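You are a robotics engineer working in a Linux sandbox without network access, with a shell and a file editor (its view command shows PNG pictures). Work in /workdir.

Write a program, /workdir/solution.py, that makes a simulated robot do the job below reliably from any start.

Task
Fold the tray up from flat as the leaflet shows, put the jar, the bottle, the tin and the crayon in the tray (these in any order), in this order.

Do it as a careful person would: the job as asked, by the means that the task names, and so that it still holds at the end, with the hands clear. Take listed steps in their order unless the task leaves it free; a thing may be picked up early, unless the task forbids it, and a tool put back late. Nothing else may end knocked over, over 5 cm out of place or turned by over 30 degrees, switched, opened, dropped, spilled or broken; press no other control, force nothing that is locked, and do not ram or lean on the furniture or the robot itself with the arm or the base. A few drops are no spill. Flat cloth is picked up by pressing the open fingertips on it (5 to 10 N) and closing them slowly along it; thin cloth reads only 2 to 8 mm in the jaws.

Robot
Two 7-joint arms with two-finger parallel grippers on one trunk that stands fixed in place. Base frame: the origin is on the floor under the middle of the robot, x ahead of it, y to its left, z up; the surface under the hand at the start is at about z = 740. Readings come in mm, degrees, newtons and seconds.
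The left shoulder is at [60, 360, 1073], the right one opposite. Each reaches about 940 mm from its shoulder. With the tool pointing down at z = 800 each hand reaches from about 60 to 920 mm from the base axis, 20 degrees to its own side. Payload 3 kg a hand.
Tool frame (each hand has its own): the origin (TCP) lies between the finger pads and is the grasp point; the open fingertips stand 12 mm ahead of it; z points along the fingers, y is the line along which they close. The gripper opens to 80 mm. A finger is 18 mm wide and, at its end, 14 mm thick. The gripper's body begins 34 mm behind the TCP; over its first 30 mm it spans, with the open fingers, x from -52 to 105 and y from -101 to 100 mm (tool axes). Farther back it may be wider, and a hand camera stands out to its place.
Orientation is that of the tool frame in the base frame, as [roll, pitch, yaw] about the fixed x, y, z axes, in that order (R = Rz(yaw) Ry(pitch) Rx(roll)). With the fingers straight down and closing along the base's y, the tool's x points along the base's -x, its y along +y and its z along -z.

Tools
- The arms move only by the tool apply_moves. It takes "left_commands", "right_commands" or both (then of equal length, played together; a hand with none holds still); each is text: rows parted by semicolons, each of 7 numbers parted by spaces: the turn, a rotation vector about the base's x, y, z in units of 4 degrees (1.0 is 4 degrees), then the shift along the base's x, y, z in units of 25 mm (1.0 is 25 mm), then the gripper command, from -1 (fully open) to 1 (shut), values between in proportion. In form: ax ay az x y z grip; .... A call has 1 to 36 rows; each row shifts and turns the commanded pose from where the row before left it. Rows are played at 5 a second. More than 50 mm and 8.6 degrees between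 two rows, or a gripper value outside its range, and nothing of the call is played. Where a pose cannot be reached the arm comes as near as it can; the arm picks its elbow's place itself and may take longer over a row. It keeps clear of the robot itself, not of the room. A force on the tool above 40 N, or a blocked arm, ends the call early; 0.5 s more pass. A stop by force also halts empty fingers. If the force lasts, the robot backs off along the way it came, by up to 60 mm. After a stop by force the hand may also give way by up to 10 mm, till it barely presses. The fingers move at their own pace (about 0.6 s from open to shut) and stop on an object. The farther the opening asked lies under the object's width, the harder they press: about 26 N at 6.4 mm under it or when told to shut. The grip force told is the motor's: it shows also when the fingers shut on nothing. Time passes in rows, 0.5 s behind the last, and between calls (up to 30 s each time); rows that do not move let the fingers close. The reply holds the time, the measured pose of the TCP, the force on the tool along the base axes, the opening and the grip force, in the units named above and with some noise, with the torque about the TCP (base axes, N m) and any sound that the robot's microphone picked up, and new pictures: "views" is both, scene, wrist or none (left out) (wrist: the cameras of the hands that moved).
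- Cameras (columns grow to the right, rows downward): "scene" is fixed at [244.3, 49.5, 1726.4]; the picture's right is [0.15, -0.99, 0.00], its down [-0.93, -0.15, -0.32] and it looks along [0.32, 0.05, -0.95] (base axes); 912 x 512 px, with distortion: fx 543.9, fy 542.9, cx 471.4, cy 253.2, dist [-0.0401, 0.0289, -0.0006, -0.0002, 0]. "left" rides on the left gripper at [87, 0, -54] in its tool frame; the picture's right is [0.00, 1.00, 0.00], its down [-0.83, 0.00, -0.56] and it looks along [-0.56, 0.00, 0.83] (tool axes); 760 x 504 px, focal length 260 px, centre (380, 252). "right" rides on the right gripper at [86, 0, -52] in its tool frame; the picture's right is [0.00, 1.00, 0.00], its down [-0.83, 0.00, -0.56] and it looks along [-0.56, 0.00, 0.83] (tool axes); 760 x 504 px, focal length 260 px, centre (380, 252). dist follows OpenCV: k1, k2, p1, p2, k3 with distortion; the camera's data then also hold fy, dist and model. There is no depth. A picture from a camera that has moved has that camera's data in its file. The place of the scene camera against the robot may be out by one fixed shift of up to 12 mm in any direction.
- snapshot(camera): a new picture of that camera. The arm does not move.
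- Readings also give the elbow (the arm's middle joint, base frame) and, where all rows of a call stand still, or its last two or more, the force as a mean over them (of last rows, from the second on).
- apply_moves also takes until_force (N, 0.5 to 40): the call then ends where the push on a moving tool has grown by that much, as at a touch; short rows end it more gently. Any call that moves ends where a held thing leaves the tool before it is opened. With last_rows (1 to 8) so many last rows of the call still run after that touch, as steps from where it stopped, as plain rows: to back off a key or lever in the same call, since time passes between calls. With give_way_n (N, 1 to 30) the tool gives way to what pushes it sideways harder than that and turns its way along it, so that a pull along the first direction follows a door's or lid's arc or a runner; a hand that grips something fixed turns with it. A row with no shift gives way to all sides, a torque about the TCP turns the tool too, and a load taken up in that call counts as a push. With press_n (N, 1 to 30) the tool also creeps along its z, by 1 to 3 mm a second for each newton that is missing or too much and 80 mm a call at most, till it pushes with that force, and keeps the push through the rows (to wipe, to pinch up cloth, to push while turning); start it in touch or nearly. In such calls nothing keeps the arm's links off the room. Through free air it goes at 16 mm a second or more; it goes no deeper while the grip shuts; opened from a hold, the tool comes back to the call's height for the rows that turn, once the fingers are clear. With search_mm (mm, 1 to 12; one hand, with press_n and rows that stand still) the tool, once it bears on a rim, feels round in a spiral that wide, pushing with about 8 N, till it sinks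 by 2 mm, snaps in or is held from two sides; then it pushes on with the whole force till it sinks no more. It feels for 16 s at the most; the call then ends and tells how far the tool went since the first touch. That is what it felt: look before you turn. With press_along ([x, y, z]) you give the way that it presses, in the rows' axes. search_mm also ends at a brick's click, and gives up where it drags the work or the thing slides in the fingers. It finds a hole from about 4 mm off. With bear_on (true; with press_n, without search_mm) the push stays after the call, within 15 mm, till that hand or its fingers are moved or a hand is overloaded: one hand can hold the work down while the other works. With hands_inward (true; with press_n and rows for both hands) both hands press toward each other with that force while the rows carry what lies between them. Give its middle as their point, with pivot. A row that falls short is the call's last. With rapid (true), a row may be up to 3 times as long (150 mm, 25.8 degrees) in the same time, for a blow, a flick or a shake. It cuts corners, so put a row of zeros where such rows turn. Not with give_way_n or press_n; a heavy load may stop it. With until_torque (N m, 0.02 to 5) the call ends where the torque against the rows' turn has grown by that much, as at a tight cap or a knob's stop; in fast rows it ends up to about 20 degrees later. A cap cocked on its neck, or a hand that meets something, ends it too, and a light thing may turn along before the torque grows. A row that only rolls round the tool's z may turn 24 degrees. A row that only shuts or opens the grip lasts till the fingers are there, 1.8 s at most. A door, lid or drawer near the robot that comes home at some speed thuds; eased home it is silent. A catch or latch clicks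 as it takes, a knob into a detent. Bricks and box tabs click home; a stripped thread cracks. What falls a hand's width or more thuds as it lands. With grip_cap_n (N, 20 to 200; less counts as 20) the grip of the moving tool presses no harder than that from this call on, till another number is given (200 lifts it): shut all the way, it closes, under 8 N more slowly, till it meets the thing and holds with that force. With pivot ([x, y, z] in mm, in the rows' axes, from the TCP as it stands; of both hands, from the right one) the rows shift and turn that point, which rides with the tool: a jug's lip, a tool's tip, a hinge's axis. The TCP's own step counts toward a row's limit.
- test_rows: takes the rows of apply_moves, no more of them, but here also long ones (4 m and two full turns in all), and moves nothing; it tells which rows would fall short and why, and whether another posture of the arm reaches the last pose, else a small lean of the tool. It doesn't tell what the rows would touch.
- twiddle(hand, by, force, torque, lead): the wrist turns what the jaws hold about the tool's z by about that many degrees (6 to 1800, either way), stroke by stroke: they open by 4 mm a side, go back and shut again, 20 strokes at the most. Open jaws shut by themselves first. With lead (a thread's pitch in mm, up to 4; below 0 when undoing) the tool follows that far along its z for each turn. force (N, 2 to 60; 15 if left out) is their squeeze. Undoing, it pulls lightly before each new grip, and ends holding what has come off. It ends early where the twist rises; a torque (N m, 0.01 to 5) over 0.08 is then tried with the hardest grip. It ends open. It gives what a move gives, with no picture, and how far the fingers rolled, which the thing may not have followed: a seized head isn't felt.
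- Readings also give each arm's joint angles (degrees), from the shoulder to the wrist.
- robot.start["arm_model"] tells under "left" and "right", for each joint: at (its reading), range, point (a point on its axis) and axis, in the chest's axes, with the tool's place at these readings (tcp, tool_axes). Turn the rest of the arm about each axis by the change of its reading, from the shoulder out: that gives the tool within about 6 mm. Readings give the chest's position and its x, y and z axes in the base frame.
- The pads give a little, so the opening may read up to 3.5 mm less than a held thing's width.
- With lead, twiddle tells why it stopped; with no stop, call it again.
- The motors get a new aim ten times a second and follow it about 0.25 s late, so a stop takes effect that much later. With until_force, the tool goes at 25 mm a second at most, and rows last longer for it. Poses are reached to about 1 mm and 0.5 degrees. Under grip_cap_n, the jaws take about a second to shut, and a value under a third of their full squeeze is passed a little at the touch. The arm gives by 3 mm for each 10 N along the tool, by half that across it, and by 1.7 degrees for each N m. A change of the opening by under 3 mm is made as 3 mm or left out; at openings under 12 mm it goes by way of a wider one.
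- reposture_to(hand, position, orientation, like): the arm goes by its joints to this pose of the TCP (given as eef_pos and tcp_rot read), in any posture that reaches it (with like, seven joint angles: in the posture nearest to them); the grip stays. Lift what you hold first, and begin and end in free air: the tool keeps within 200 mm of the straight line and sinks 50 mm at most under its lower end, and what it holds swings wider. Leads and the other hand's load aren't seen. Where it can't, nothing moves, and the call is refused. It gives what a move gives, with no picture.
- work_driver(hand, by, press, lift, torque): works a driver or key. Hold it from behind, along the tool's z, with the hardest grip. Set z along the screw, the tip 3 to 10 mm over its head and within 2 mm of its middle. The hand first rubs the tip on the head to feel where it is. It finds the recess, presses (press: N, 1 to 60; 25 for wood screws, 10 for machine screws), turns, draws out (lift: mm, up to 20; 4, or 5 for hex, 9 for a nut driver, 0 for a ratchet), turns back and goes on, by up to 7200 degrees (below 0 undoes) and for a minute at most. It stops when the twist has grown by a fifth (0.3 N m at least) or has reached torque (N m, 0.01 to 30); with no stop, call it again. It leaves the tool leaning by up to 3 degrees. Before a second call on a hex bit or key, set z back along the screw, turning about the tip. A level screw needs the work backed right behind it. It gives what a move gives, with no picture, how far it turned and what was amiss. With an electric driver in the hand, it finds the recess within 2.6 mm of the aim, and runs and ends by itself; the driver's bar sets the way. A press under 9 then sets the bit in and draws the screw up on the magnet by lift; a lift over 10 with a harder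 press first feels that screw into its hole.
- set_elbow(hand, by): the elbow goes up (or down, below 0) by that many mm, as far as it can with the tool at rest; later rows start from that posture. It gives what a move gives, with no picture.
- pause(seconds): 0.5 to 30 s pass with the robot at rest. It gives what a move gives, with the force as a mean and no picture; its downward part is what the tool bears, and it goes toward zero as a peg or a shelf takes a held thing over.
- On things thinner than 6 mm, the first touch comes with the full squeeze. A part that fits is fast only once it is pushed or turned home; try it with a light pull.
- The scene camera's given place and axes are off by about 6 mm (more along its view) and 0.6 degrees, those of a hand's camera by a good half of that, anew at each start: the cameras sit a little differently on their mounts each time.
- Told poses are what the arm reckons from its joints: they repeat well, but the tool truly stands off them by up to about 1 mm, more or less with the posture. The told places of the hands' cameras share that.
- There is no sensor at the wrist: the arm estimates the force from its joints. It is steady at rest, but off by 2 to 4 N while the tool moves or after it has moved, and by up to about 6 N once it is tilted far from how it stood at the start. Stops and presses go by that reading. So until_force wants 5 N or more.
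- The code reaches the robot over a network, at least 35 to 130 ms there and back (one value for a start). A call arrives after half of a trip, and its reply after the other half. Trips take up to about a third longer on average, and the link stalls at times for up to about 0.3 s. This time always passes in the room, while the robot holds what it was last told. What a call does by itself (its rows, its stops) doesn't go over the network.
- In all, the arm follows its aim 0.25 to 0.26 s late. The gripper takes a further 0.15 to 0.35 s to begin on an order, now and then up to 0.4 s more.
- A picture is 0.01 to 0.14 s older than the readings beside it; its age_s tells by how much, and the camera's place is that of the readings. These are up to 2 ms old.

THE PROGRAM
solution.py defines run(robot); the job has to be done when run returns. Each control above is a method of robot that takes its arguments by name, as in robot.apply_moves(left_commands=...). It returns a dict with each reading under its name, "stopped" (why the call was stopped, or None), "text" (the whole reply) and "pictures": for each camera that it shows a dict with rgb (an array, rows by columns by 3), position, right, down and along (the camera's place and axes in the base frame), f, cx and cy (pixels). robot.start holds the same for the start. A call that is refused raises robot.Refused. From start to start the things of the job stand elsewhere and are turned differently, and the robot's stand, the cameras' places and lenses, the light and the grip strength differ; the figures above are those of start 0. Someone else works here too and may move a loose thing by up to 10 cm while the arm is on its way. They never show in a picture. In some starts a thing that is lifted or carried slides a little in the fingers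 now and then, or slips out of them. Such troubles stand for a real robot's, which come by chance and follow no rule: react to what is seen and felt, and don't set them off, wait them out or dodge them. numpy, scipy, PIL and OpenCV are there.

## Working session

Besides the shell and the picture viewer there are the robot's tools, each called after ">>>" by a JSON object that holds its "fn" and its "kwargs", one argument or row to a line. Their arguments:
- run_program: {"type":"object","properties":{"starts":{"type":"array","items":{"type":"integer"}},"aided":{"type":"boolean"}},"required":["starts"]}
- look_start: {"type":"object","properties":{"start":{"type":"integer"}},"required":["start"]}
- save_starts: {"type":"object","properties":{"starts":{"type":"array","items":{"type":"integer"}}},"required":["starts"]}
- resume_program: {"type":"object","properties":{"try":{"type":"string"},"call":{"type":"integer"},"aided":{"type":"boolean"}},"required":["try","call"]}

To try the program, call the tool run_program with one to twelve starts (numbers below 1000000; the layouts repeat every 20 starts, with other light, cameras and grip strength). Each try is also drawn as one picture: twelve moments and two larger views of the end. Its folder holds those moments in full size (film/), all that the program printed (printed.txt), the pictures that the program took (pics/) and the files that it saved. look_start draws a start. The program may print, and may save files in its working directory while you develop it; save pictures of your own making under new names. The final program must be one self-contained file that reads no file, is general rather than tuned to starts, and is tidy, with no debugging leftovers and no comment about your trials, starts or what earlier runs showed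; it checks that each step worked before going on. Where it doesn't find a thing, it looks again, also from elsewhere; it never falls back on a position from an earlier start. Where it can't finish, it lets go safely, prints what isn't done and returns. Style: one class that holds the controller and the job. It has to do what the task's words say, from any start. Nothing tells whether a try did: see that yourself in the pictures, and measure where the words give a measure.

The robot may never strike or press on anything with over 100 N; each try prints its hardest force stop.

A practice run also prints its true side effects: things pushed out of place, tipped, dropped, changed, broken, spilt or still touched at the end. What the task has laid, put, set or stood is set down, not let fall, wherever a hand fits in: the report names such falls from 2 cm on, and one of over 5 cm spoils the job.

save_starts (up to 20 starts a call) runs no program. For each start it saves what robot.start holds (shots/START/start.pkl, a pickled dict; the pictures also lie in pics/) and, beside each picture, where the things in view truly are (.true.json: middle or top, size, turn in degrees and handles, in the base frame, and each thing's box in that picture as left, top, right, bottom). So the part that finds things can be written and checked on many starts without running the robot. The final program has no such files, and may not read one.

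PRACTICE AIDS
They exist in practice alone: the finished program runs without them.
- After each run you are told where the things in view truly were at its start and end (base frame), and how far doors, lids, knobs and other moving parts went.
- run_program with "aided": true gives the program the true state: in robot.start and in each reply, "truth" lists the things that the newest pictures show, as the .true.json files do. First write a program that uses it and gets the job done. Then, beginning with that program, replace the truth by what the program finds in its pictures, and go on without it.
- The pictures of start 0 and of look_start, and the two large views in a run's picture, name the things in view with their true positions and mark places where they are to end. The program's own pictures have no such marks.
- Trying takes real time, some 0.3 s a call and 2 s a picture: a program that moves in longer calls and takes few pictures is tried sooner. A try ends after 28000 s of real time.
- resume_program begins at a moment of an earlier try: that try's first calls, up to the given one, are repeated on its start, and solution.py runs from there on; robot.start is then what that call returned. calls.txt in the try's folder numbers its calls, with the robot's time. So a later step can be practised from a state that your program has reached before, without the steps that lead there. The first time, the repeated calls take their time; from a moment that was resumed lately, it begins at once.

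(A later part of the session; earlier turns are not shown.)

>>> {"fn": "resume_program", "kwargs": {
  "try": "040_start9",
  "call": 221,
  "aided": true
}}

```text
start 9: the program crashed; ended at 612 s after 112 calls; force stops 0; side effects: touch up right side is still touched; touch up right inner is still touched; picture: runs/043_start9/film.png
truly, at the start (base frame, mm): tray middle [702.0, 162.0, 759.0], turned -89.0 degrees; jar middle [783.0, 499.0, 784.0], turned -2.0 degrees; tray inside top [706.0, 162.0, 761.0], turned -89.0 degrees; bottle middle [862.0, -167.0, 784.0], turned 102.0 degrees; tin middle [582.0, 453.0, 770.0], turned 39.0 degrees; crayon middle [637.0, -177.0, 767.0], turned 82.0 degrees; tray left front ear middle [605.0, 294.0, 759.0], turned to 0.0 degrees (shut 90.0, open 0.0); tray left wall top middle [699.0, 332.0, 759.0], turned to 0.0 degrees (shut 90.0, open 0.0); tray left inner wall middle [698.0, 363.0, 759.0], turned to 0.0 degrees (shut 90.0, open 0.0); tray left outer wall middle [700.0, 299.0, 759.0], turned to 0.0 degrees (shut 90.0, open 0.0); tray front wall middle [607.0, 160.0, 759.0], turned to 0.0 degrees (shut 90.0, open 0.0); tray right front ear middle [611.0, 25.0, 759.0], turned to 0.0 degrees (shut 90.0, open 0.0); tray right inner wall middle [707.0, -40.0, 759.0], turned to 0.0 degrees (shut 90.0, open 0.0); tray right wall top middle [706.0, -8.0, 759.0], turned to 0.0 degrees (shut 90.0, open 0.0); tray left back ear middle [794.0, 298.0, 759.0], turned to 0.0 degrees (shut 90.0, open 0.0); tray right outer wall middle [705.0, 24.0, 759.0], turned to 0.0 degrees (shut 90.0, open 0.0)
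truly, at the end (base frame, mm): tray middle [590.0, 156.0, 760.0], turned 91.0 degrees; jar middle [783.0, 499.0, 784.0], turned -2.0 degrees; tray inside top [586.0, 156.0, 761.0], turned 91.0 degrees; bottle middle [862.0, -167.0, 784.0], turned 102.0 degrees; tin middle [712.0, 451.0, 770.0], turned 25.0 degrees; crayon middle [637.0, -177.0, 767.0], turned 82.0 degrees; tray right inner wall middle [588.0, 258.0, 790.0], turned to 98.5 degrees (shut 90.0, open 0.0); tray right outer wall middle [588.0, 264.0, 789.0], turned to 89.8 degrees (shut 90.0, open 0.0); tray right wall top middle [588.0, 261.0, 818.0], turned to 82.0 degrees (shut 90.0, open 0.0); tray right back ear middle [550.0, 260.0, 788.0], turned to 89.6 degrees (shut 90.0, open 0.0); tray right front ear middle [625.0, 262.0, 788.0], turned to 89.6 degrees (shut 90.0, open 0.0); tray left back ear middle [555.0, 48.0, 788.0], turned to 85.2 degrees (shut 90.0, open 0.0); tray left front ear middle [631.0, 51.0, 788.0], turned to 86.8 degrees (shut 90.0, open 0.0); tray left outer wall middle [594.0, 19.0, 760.0], turned to 0.0 degrees (shut 90.0, open 0.0); tray back wall middle [523.0, 154.0, 789.0], turned to 87.9 degrees (shut 90.0, open 0.0); tray front wall middle [658.0, 158.0, 789.0], turned to 87.9 degrees (shut 90.0, open 0.0)
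truly, parts that move: tray left front ear turns from 90 (shut) to 0 (open) degrees: 0 at the start, 0 to 88.5 on the way, 86.8 at the end; tray left wall top turns from 90 (shut) to 0 (open) degrees: 0 at the start, 0 to 0 on the way, -0 at the end; tray left inner wall turns from 90 (shut) to 0 (open) degrees: 0 at the start, 0 to 0 on the way, -0 at the end; tray left outer wall turns from 90 (shut) to 0 (open) degrees: 0 at the start, 0 to 0.4 on the way, 0 at the end; tray front wall turns from 90 (shut) to 0 (open) degrees: 0 at the start, 0 to 87.9 on the way, 87.9 at the end; tray right front ear turns from 90 (shut) to 0 (open) degrees: 0 at the start, 0 to 89.8 on the way, 89.6 at the end; tray right inner wall turns from 90 (shut) to 0 (open) degrees: 0 at the start, 0 to 109.7 on the way, 98.5 at the end; tray right wall top turns from 90 (shut) to 0 (open) degrees: 0 at the start, 0 to 95.1 on the way, 82 at the end
pinch  at -0.4 104.5 19.9 cmd -0.0 104.8 19.5 F -2 1 -3 o9.0 g40 c0 90.0 70.5 109.6 tab u101.50 z2.94
8.6 9.0/40>9.0/40 9.0/40>9.0/40 9.0/40>9.0/40 9.0/40>9.0/40 9.0/40>9.0/41 9.0/40>9.0/40 9.0/39>9.0/40 9.0/40>9.0/40
       at -0.3 104.8 19.8 cmd -0.0 104.8 19.5 F -2 0 -3 o9.0 g40 c0 90.0 70.4 109.7 tab u101.51 z2.95
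9 9.4/3>9.4/3 9.4/3>9.4/2 9.4/3>9.4/3 9.4/3>9.4/3 9.4/6>9.4/6 9.4/6>9.4/5 9.4/4>9.4/4 9.4/5>9.4/5
       at -0.1 105.0 19.4 cmd -0.0 104.8 19.5 F -1 1 -4 o9.4 g5 c0 89.7 76.6 103.7 tab u101.50 z2.26
9.4 9.4/19>9.5/4 9.4/19>9.5/3 9.4/20>9.5/4 9.4/19>9.5/3 9.4/19>9.5/4 9.4/18>9.5/3 9.4/19>9.5/4 9.4/19>9.5/3
       at -0.6 105.1 19.4 cmd -0.0 104.8 19.5 F -2 2 -4 o9.5 g3 c0 89.7 79.9 100.5 tab u101.52 z1.86
Traceback (most recent call last):
  File "solution.py", line 18, in run
    restore(j,run,n); j.find_tray(h,80*h); j.roll_end(h)
                                           ~~~~~~~~~~^^^
  File "/workdir/job.py", line 968, in roll_end
    self.latch(h)
    ~~~~~~~~~~^^^
  File "solution.py", line 13, in latch
    s.grip(h,0); o=s.grip(h,w); g=s.read(h,'grasp_force'); s.dwell(h,1.6)
    ~~~~~~^^^^^
  File "/workdir/job.py", line 213, in grip
    self.play({h: [self.pose[h]._replace(width=width)]})
    ~~~~~~~~~^^^^^^^^^^^^^^^^^^^^^^^^^^^^^^^^^^^^^^^^^^^
  File "/workdir/job.py", line 191, in play
    raise RuntimeError(stop or 'an arm fell short')
RuntimeError: stopped in row 1 (left hand): the held thing left the tool; the commanded pose is now the measured one
```

```bash
cd /workdir && sed -n 1,420p job.py
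```

```text
"""Fold the roll-end tray from its flat blank, then put the four things into it.

Places on the work are given as (v, u, z) in a Frame: v away from the robot, u to the left, z up
from the board's top. A hand is +1 (left) or -1 (right), which also mirrors its moves.
"""
from collections import namedtuple
from functools import partial
from itertools import product

import cv2
import numpy as np
from scipy.ndimage import map_coordinates
from scipy.optimize import least_squares, minimize
from scipy.spatial.transform import Rotation

Frame = namedtuple('Frame', 'x y yaw')
Pose = namedtuple('Pose', 'p yaw lean width')  # yaw 0: camera toward the robot; lean: wrist toward +x, +y
View = namedtuple('View', 'hand rgb position axes f centre')
Shape = namedtuple('Shape', 'width length hold colour parts spot')
Lie = namedtuple('Lie', 'x y z heading tilt')  # a thing's middle and the way of its axis
Grasp = namedtuple('Grasp', 'hand pose slant span height load')  # height: TCP over the thing's foot

LEFT, RIGHT = 1, -1
HANDS = {LEFT: 'left', RIGHT: 'right'}
OPEN = 80
TIP = 12.6  # fingertips ahead of the TCP
TABLE, TOP = 740., 758.  # heights of the table and of the board on it
BOARD_V, BOARD_U = 170, 350  # half sizes of the board
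TABLE_V, TABLE_U = (-425, 180), 400  # the table about the board's middle, as far back as the leaflet
CARD, RIM = 3., 61.5  # thickness of the card, height of the tray
TURN_V, PACK_V = -140, -95  # where the tray's middle is on the board for folding and for packing
DOWN = Rotation.from_matrix(np.diag([-1., 1., -1.]))


def polar(angle):
    return np.array([np.cos(np.radians(angle)), np.sin(np.radians(angle))])


def about(axis, angle):
    return Rotation.from_euler(axis, angle, degrees=True)


def tipped(lean):
    return Rotation.from_rotvec([-lean[1], lean[0], 0], degrees=True)


def attitude(yaw, lean):
    return tipped(lean) * about('z', yaw) * DOWN


def lean_of(up):
    return np.degrees(up[:2]) / np.sinc(np.arccos(np.clip(up[2], -1, 1)) / np.pi)


def to_base(frame, p):
    return about('z', frame.yaw).apply(p) + [frame.x, frame.y, TOP]


def to_frame(frame, p):
    return about('z', -frame.yaw).apply(np.asarray(p) - [frame.x, frame.y, TOP])


def placed(frame, p, yaw, width, lean=(0, 0), tip=(0, 0, TIP)):
    """The pose that brings the tool's point `tip` to p; yaw and lean are taken in the frame."""
    yaw, lean = yaw + frame.yaw, about('z', frame.yaw).apply([*lean, 0])[:2]
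    return Pose(to_base(frame, p) - attitude(yaw, lean).apply(tip), yaw, lean, width)


def box_gap(points, low, high):
    """How far the points lie outside a box; below zero inside it."""
    return np.maximum(low - points, points - high).max(1)


def axes_of(lie):
    return Rotation.from_euler('yz', [lie.tilt, lie.heading], degrees=True)


def edges(z, *lines):
    return np.array([[(*a, z), (*b, z)] for a, b in lines], float)


def opposite(lines):
    return lines * [-1, -1, 1]


def drum(radius, low, high):
    return np.array([(*radius * polar(a), z) for a in range(0, 360, 20) for z in (low, high)])


def bar(low, high):
    return np.array([(x, y, z) for x in (-9., 9.) for y in (-9., 9.) for z in (low, high)])


def ramp(value, start, end):
    return np.clip((value - start) / (end - start), 0, 1)


# Outlines, each edge with the card (or the board) on its left, and the colour mixes that show them.
FLAP = edges(CARD, ((64, 176), (61.5, 228)), ((59, 230), (52, 230)), ((18, 230), (-18, 230)),
             ((-52, 230), (-59, 230)), ((-61.5, 228), (-64, 176)))
FLAT_WALL = edges(CARD, ((72, -168), (107, -168)), ((125.5, -104), (125.5, 104)), ((107, 168), (72, 168)))
ROLL = edges(RIM - 1.5, ((64, 110.5), (-64, 110.5)))
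WALL_TOP = edges(RIM, ((65.7, -96), (65.7, 96)))
FLAPS, WALL_TOPS = np.vstack([FLAP, opposite(FLAP)]), np.vstack([WALL_TOP, opposite(WALL_TOP)])
BLANK = np.vstack([FLAPS, FLAT_WALL, opposite(FLAT_WALL)])
BOARD = edges(0, ((-BOARD_V, 340), (-BOARD_V, -340)), ((-160, -BOARD_U), (160, -BOARD_U)),
              ((160, BOARD_U), (-160, BOARD_U)))
PALE, BROWN = np.array([-0.55, 0, 1]), np.array([1, -1.25, 0])
BOARD_COLOUR = np.array([1, 0.74, 0.51])

# A thing's parts lie along its z. Each weighs the colours (blue, yellow, amber, dark, grey, wood) that it covers.
# hold: height of the fingertips over its foot; spot: its place (v, u) in the tray and the hand's yaw there.
BLUE, YELLOW, AMBER = range(3)
THINGS = {
    'crayon': Shape(18, 70, 7, BLUE, [(bar(-35, -25), (2, -1, -1, 0.3, -0.3, -0.6)),
                                      (bar(25, 35), (2, -1, -1, 0.3, -0.3, -0.6)),
                                      (bar(-25, 25), (0, -1, -1, -0.3, 0.4, -0.3))], (-20, -52, 90)),
    'tin': Shape(50, 24, 9, YELLOW, [(drum(20.5, 12, 12), (0, 2, -0.5, 0, -0.2, 0)),
                                     (drum(25, 12, 12), (0, 0.2, -0.5, 0, 0.3, -0.2))], (-28, 36, 0)),
    'bottle': Shape(33, 52, 16, AMBER, [(drum(16.5, -26, 9), (-1, 0, 2, -0.2, 0, -0.25)),
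                                        (drum(10, 26, 26), (-1, -1, -1, 0, 1, -1))], (30, -42, 0)),
    'jar': Shape(45, 52, 22, BLUE, [(drum(22.5, -26, 26), (2, -1, -1, 0.7, -0.2, -0.3)),
                                    (drum(22.5, 26, 26), (0, -1, -1, -0.3, -0.5, -1))], (30, 40, 0)),
}

# Points on the underside of the gripper's body and camera, in the tool's axes.
BODY = np.array([(x, y, -34.) for x in range(-30, 31, 15) for y in range(-100, 101, 10)]
                + [(x, y, -40.) for x in (-52, 45, 60, 75, 90, 105) for y in range(-24, 25, 12)])


class Job:
    def __init__(self, robot):
        self.robot = robot
        self.reply = robot.start
        self.pose = {}
        for h in HANDS:
            self.take_pose(h, self.read(h, 'opening'))
        self.mount = {h: np.zeros(6) for h in HANDS}
        self.gain = {}
        self.board = self.tray = Frame(680, 0, 0)
        self.near = LEFT
        self.clicks = 0
        self.outline = BLANK
        self.shut_ends = set()
        self.lies = {}

    # ---------------------------------------------------------------- the arms

    def read(self, h, what):
        return np.array(self.reply[f'{HANDS[h]}_{what}'], float)

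    @staticmethod
    def pose_of(h, p, turn, width):
        """The Pose for a rotation, with the yaw inside the range of that hand's wrist."""
        lean = lean_of(-turn.as_matrix()[:, 2])
        yaw = (tipped(lean).inv() * turn * DOWN.inv()).as_rotvec(degrees=True)[2]
        return Pose(p, (yaw + 180 + 65 * h) % 360 - 180 - 65 * h, lean, width)

    def take_pose(self, h, width):
        turn = Rotation.from_euler('xyz', self.read(h, 'tcp_rot'), degrees=True)
        self.pose[h] = self.pose_of(h, self.read(h, 'eef_pos'), turn, width)

    def rows(self, h, path):
        rows = []
        for b in path:
            a, self.pose[h] = self.pose[h], b
            turn = (attitude(b.yaw, b.lean) * attitude(a.yaw, a.lean).inv()).as_rotvec(degrees=True)
            numbers = *turn / 4, *(b.p - a.p) / 25, np.clip(1 - b.width / 40, -1, 1)
            rows.append(' '.join(f'{n:.4f}' for n in numbers))
        return '; '.join(rows)

    def play(self, paths, **options):
        """Play a list of poses for each hand. Tells whether a touch ended it; any other stop raises."""
        count = max(map(len, paths.values()))
        paths = {h: path + path[-1:] * (count - len(path)) for h, path in paths.items()}
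        for i in range(0, count, 36):
            before = dict(self.pose)
            commands = {f'{HANDS[h]}_commands': self.rows(h, path[i:i + 36]) for h, path in paths.items()}
            try:
                self.reply = self.robot.apply_moves(**commands, **options)
            except self.robot.Refused as refusal:
                self.pose = before
                raise RuntimeError(f'a move was refused: {refusal}') from refusal
            self.clicks += str(self.reply.get('heard')).count('click')
            stop = self.reply['stopped']
            if stop or any(np.linalg.norm(self.pose[h].p - self.read(h, 'eef_pos')) > 18 for h in paths):
                for h in paths:
                    self.take_pose(h, self.pose[h].width)
                if stop and 'until_force' in options:
                    return True
                raise RuntimeError(stop or 'an arm fell short')
        return False

    def path(self, h, goals, step):
        a, path = self.pose[h], []
        for b in goals:
            turn = np.hypot(b.yaw - a.yaw, np.linalg.norm(b.lean - a.lean))
            count = int(np.ceil(max(np.linalg.norm(b.p - a.p) / step, turn / 7.5, 1)))
            path += [Pose(*(x + (y - x) * k / count for x, y in zip(a, b))) for k in range(1, count + 1)]
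            a = b
        return path

    def move(self, h, *goals, step=35, **options):
        return self.play({h: self.path(h, goals, step)}, **options)

    def beside(self, h, way):
        return self.pose[h]._replace(p=self.pose[h].p + way)

    def shift(self, h, way, **options):
        return self.move(h, self.beside(h, way), **options)

    def grip(self, h, width):
        self.play({h: [self.pose[h]._replace(width=width)]})
        return float(self.read(h, 'opening'))

    def dwell(self, h, seconds):
        self.play({h: [self.pose[h]] * round(5 * seconds)})

    def touch_down(self, h, depth):
        """Sink by `depth` at most, till the hand or its load meets something. Returns the depth left over."""
        end, zero = self.beside(h, [0, 0, -depth]), self.read(h, 'wrist_force')[2]
        for _ in range(4):
            if not self.move(h, end, step=5, until_force=8) or self.read(h, 'wrist_force')[2] > zero + 4:
                break
        return self.pose[h].p[2] - end.p[2]

    def bear_down(self, h, force, side=(0, 0)):
        """Touch down and press. The arm bends outward under the load, so that drag is taken out too."""
        zero = self.read(h, 'wrist_force')
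        self.shift(h, [0, 0, -16], step=2, until_force=8)
        outward = polar(self.from_shoulder(h, self.pose[h].p)[1])
        for _ in range(6):
            miss = [*side, force] - (self.read(h, 'wrist_force') - zero)
            if np.linalg.norm(miss) < 2.5:
                return
            way = np.clip(-0.4 * miss, -6, 6)
            way[:2] = np.clip(way[:2], -1.5, 1.5) + 0.28 * way[2] * outward
            self.shift(h, way, step=3)
        if miss[2] > force / 2:
            raise RuntimeError('the holding hand found nothing to bear on')

    def from_shoulder(self, h, p):
        """Level distance and bearing of a point from that arm's shoulder."""
        x, y = np.subtract(p[:2], self.robot.start['arm_model'][HANDS[h]]['point'][0][:2])
        return np.hypot(x, y), np.degrees(np.arctan2(y, x))

    def in_reach(self, h, pose):
        distance, bearing = self.from_shoulder(h, pose.p + tipped(pose.lean).apply([0, 0, 210]))
        return 300 < distance < 775 and -190 < h * (pose.yaw - bearing) < 80

    def posture(self, h, pose, swing):
        """Joint angles for a pose, with the elbow swung `swing` mm outward, away from the other arm."""
        arm = self.robot.start['arm_model'][HANDS[h]]
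        goal, turn = pose.p - self.reply['chest position'], attitude(pose.yaw, pose.lean)
        _, bearing = self.from_shoulder(h, pose.p)
        outward = h * np.r_[polar(bearing + 90), 0]

        def misses(angles):
            axes, origin, joints = np.eye(3), np.zeros(3), []
            for angle, at, point, axis in zip(angles, arm['at'], arm['point'], arm['axis']):
                joints.append(axes @ point + origin)
                joint = Rotation.from_rotvec(np.multiply(axis, angle - at), degrees=True).as_matrix()
                origin, axes = origin + axes @ (point - joint @ point), axes @ joint
            tool = Rotation.from_matrix(axes @ np.transpose(arm['tool_axes']))
            return np.r_[axes @ arm['tcp'] + origin - goal, (tool * turn.inv()).as_rotvec() * 300,
                         ((joints[3] - joints[0]) @ outward - swing) / 20]

        low, high = np.array(arm['range'], float).T
        low[1] = 0
        seed = np.clip([-h * bearing - 45, 35, 60, 120, -45, 45, h * (pose.yaw - bearing) + 25], low + 6, high - 6)
        return least_squares(misses, seed, bounds=(low + 4, high - 4), xtol=1e-4, ftol=1e-4, max_nfev=40).x

    def rise(self, h):
        if self.pose[h].p[2] < TOP + 130:
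            self.shift(h, [0, 0, TOP + 135 - self.pose[h].p[2]])

    def hover(self, h, pose, swing=100):
        """Go through free air to the pose, or to a safe height over it."""
        self.rise(h)
        if abs(pose.width - self.pose[h].width) > 1:
            self.grip(h, pose.width)
        pose = pose._replace(p=np.maximum(pose.p, [-np.inf, -np.inf, TOP + 135]))
        if max(np.abs(np.subtract(a, b)).max() for a, b in zip(pose, self.pose[h])) < 12:
            self.move(h, pose)
            return
        try:
            self.reply = self.robot.reposture_to(
                hand=HANDS[h], position=pose.p.tolist(), like=self.posture(h, pose, swing).tolist(),
                orientation=attitude(pose.yaw, pose.lean).as_euler('xyz', degrees=True).tolist())
        except self.robot.Refused:
            self.move(h, pose)
            return
        self.pose[h] = pose
        if self.reply['stopped']:
            self.take_pose(h, pose.width)
            raise RuntimeError(self.reply['stopped'])

    def rest_pose(self, h):
        return placed(self.board, (-175, 350 * h, 240), 0, OPEN)

    def stand_by(self, *hands):
        for h in hands:
            self.rise(h)
        for h in hands:
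            self.hover(h, self.rest_pose(h), 60)

    def let_go(self):
        """Set down what is held and draw the hands up, whatever state a step has left them in."""
        for h in HANDS:
            for _ in range(3):
                try:
                    if self.pose[h].width < self.read(h, 'opening') - 2:
                        self.touch_down(h, self.pose[h].p[2] - TABLE - TIP - 3)
                        self.grip(h, min(self.read(h, 'opening') + 10, OPEN))
                    self.rise(h)
                    break
                except RuntimeError as trouble:
                    print(f'The {HANDS[h]} hand is held up: {trouble}')

    # ---------------------------------------------------------------- pictures

    def picture(self, h):
        self.dwell(h, 0.4)
        shot = self.robot.snapshot(camera=HANDS[h])['pictures'][HANDS[h]]
        return self.view_of(h, shot)

    @staticmethod
    def view_of(h, shot):
        return View(h, np.float32(shot['rgb']), np.array(shot['position']),
                    np.array([shot['right'], shot['down'], shot['along']]), shot['f'],
                    np.array([shot['cx'], shot['cy']]))

    def look_down(self, h, p, height=170):
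        """A picture from straight over the point p."""
        self.hover(h, placed(Frame(*p[:2], self.board.yaw), (-45, 0, height), -180 * h, OPEN, (-30, 0)))
        return self.picture(h)

    def look_at(self, h, p, side):
        """A picture of the point p from the shoulder's side of it, and `side` mm to the left."""
        distance, bearing = self.from_shoulder(h, p)
        back = np.clip(distance - 55, 340, 720) - distance
        self.rise(h)
        self.move(h, placed(Frame(*p[:2], bearing), (back, side, 140), 0, OPEN))
        return self.picture(h)

    def camera(self, view):
        """The camera's place and axes, set right by the measured error of its mount."""
        mount = self.mount[view.hand]
        return view.position + mount[:3] @ view.axes, cv2.Rodrigues(np.radians(mount[3:]))[0].T @ view.axes

    def project(self, view, points):
        position, axes = self.camera(view)
        seen = (points - position) @ axes.T
        return view.centre + view.f * seen[..., :2] / np.maximum(seen[..., 2:], 1)

    def ground(self, view, pixel, z):
        position, axes = self.camera(view)
        ray = np.r_[(pixel - view.centre) / view.f, 1] @ axes
        return position + ray * (z - position[2]) / min(ray[2], -1e-3)

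    @staticmethod
    def in_sight(view, pixels):
        """Which pixels lie in the picture and clear of the open fingers and the gripper's body."""
        side, low = np.moveaxis(pixels - view.centre, -1, 0)
        finger = (low > 70) & (abs(side) > 78) & (abs(side) < 102 + low)
        return (abs(side) < view.centre[0] - 4) & (low > 4 - view.centre[1]) & (low < 185) & ~finger

    @staticmethod
    def sample(image, pixels):
        return map_coordinates(image, np.moveaxis(pixels[..., ::-1] - 0.5, -1, 0), order=1, mode='nearest')

    # ---------------------------------------------------------------- finding the card and the board

    @staticmethod
    def stations(outline):
        """Points along an outline, and for each a second point 1 mm farther along its edge."""
        pairs = []
        for a, b in outline:
            length = np.linalg.norm(b - a)
            pairs += [(p, p + (b - a) / length) for p in np.linspace(a, b, int(length / 6) + 2)]
        return np.moveaxis(pairs, 1, 0)

    def across(self, view, frame, stations):
        """The stations' pixels and the outline's outward normals there."""
        a, b = (self.project(view, to_base(frame, p)) for p in stations)
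        normal = (b - a)[:, ::-1] * [-1, 1]
        return a, normal / np.maximum(np.linalg.norm(normal, axis=1, keepdims=True), 1e-6)

    def search_outline(self, views, outline, mix, guess, reach, turn):
        """The frame within `reach` mm and `turn` degrees of the guess where the outline shows best."""
        cell = 4
        half = int(np.linalg.norm(outline[..., :2], axis=2).max() / cell) + 4
        span = np.arange(-half - reach // cell, half + reach // cell + 1) * cell
        grid = np.stack(np.meshgrid(guess.x + span, guess.y + span, TOP + np.median(outline[..., 2]),
                                    indexing='ij'), -1)[:, :, 0]
        total = count = 0
        for view in views:
            pixels = self.project(view, grid)
            seen = self.in_sight(view, pixels)
            total, count = total + seen * self.sample(cv2.blur(view.rgb @ mix, (3, 3)), pixels), count + seen
        plan = np.float32(total / np.maximum(count, 1))
        at, onward = self.stations(outline)
        outward = np.cross(onward - at, [0, 0, 5])
        found = []
        for yaw in guess.yaw + np.arange(-turn, turn + 1, 2):
            kernel = np.zeros((2 * half + 1,) * 2, np.float32)
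            for sign in (1, -1):
                cells = np.rint(about('z', yaw).apply(at - sign * outward) / cell).astype(int) + half
                np.add.at(kernel, (cells[:, 0], cells[:, 1]), sign)
            _, score, _, (j, i) = cv2.minMaxLoc(cv2.matchTemplate(plan, kernel, cv2.TM_CCORR))
            found.append((score, Frame(*grid[i + half, j + half, :2], yaw)))
        return max(found)[1]

    def fit_outline(self, views, outline, mix, frame, calibrate=False):
        """Draw the outline onto the pictures' edges, with the cameras' mounts free too if asked.

        Returns the frame and the share of the outline that lies on an edge."""
        stations = self.stations(outline)
        images = [cv2.GaussianBlur(view.rgb @ mix, (0, 0), 0.7) for view in views]
        hands = list(HANDS) if calibrate else []
```

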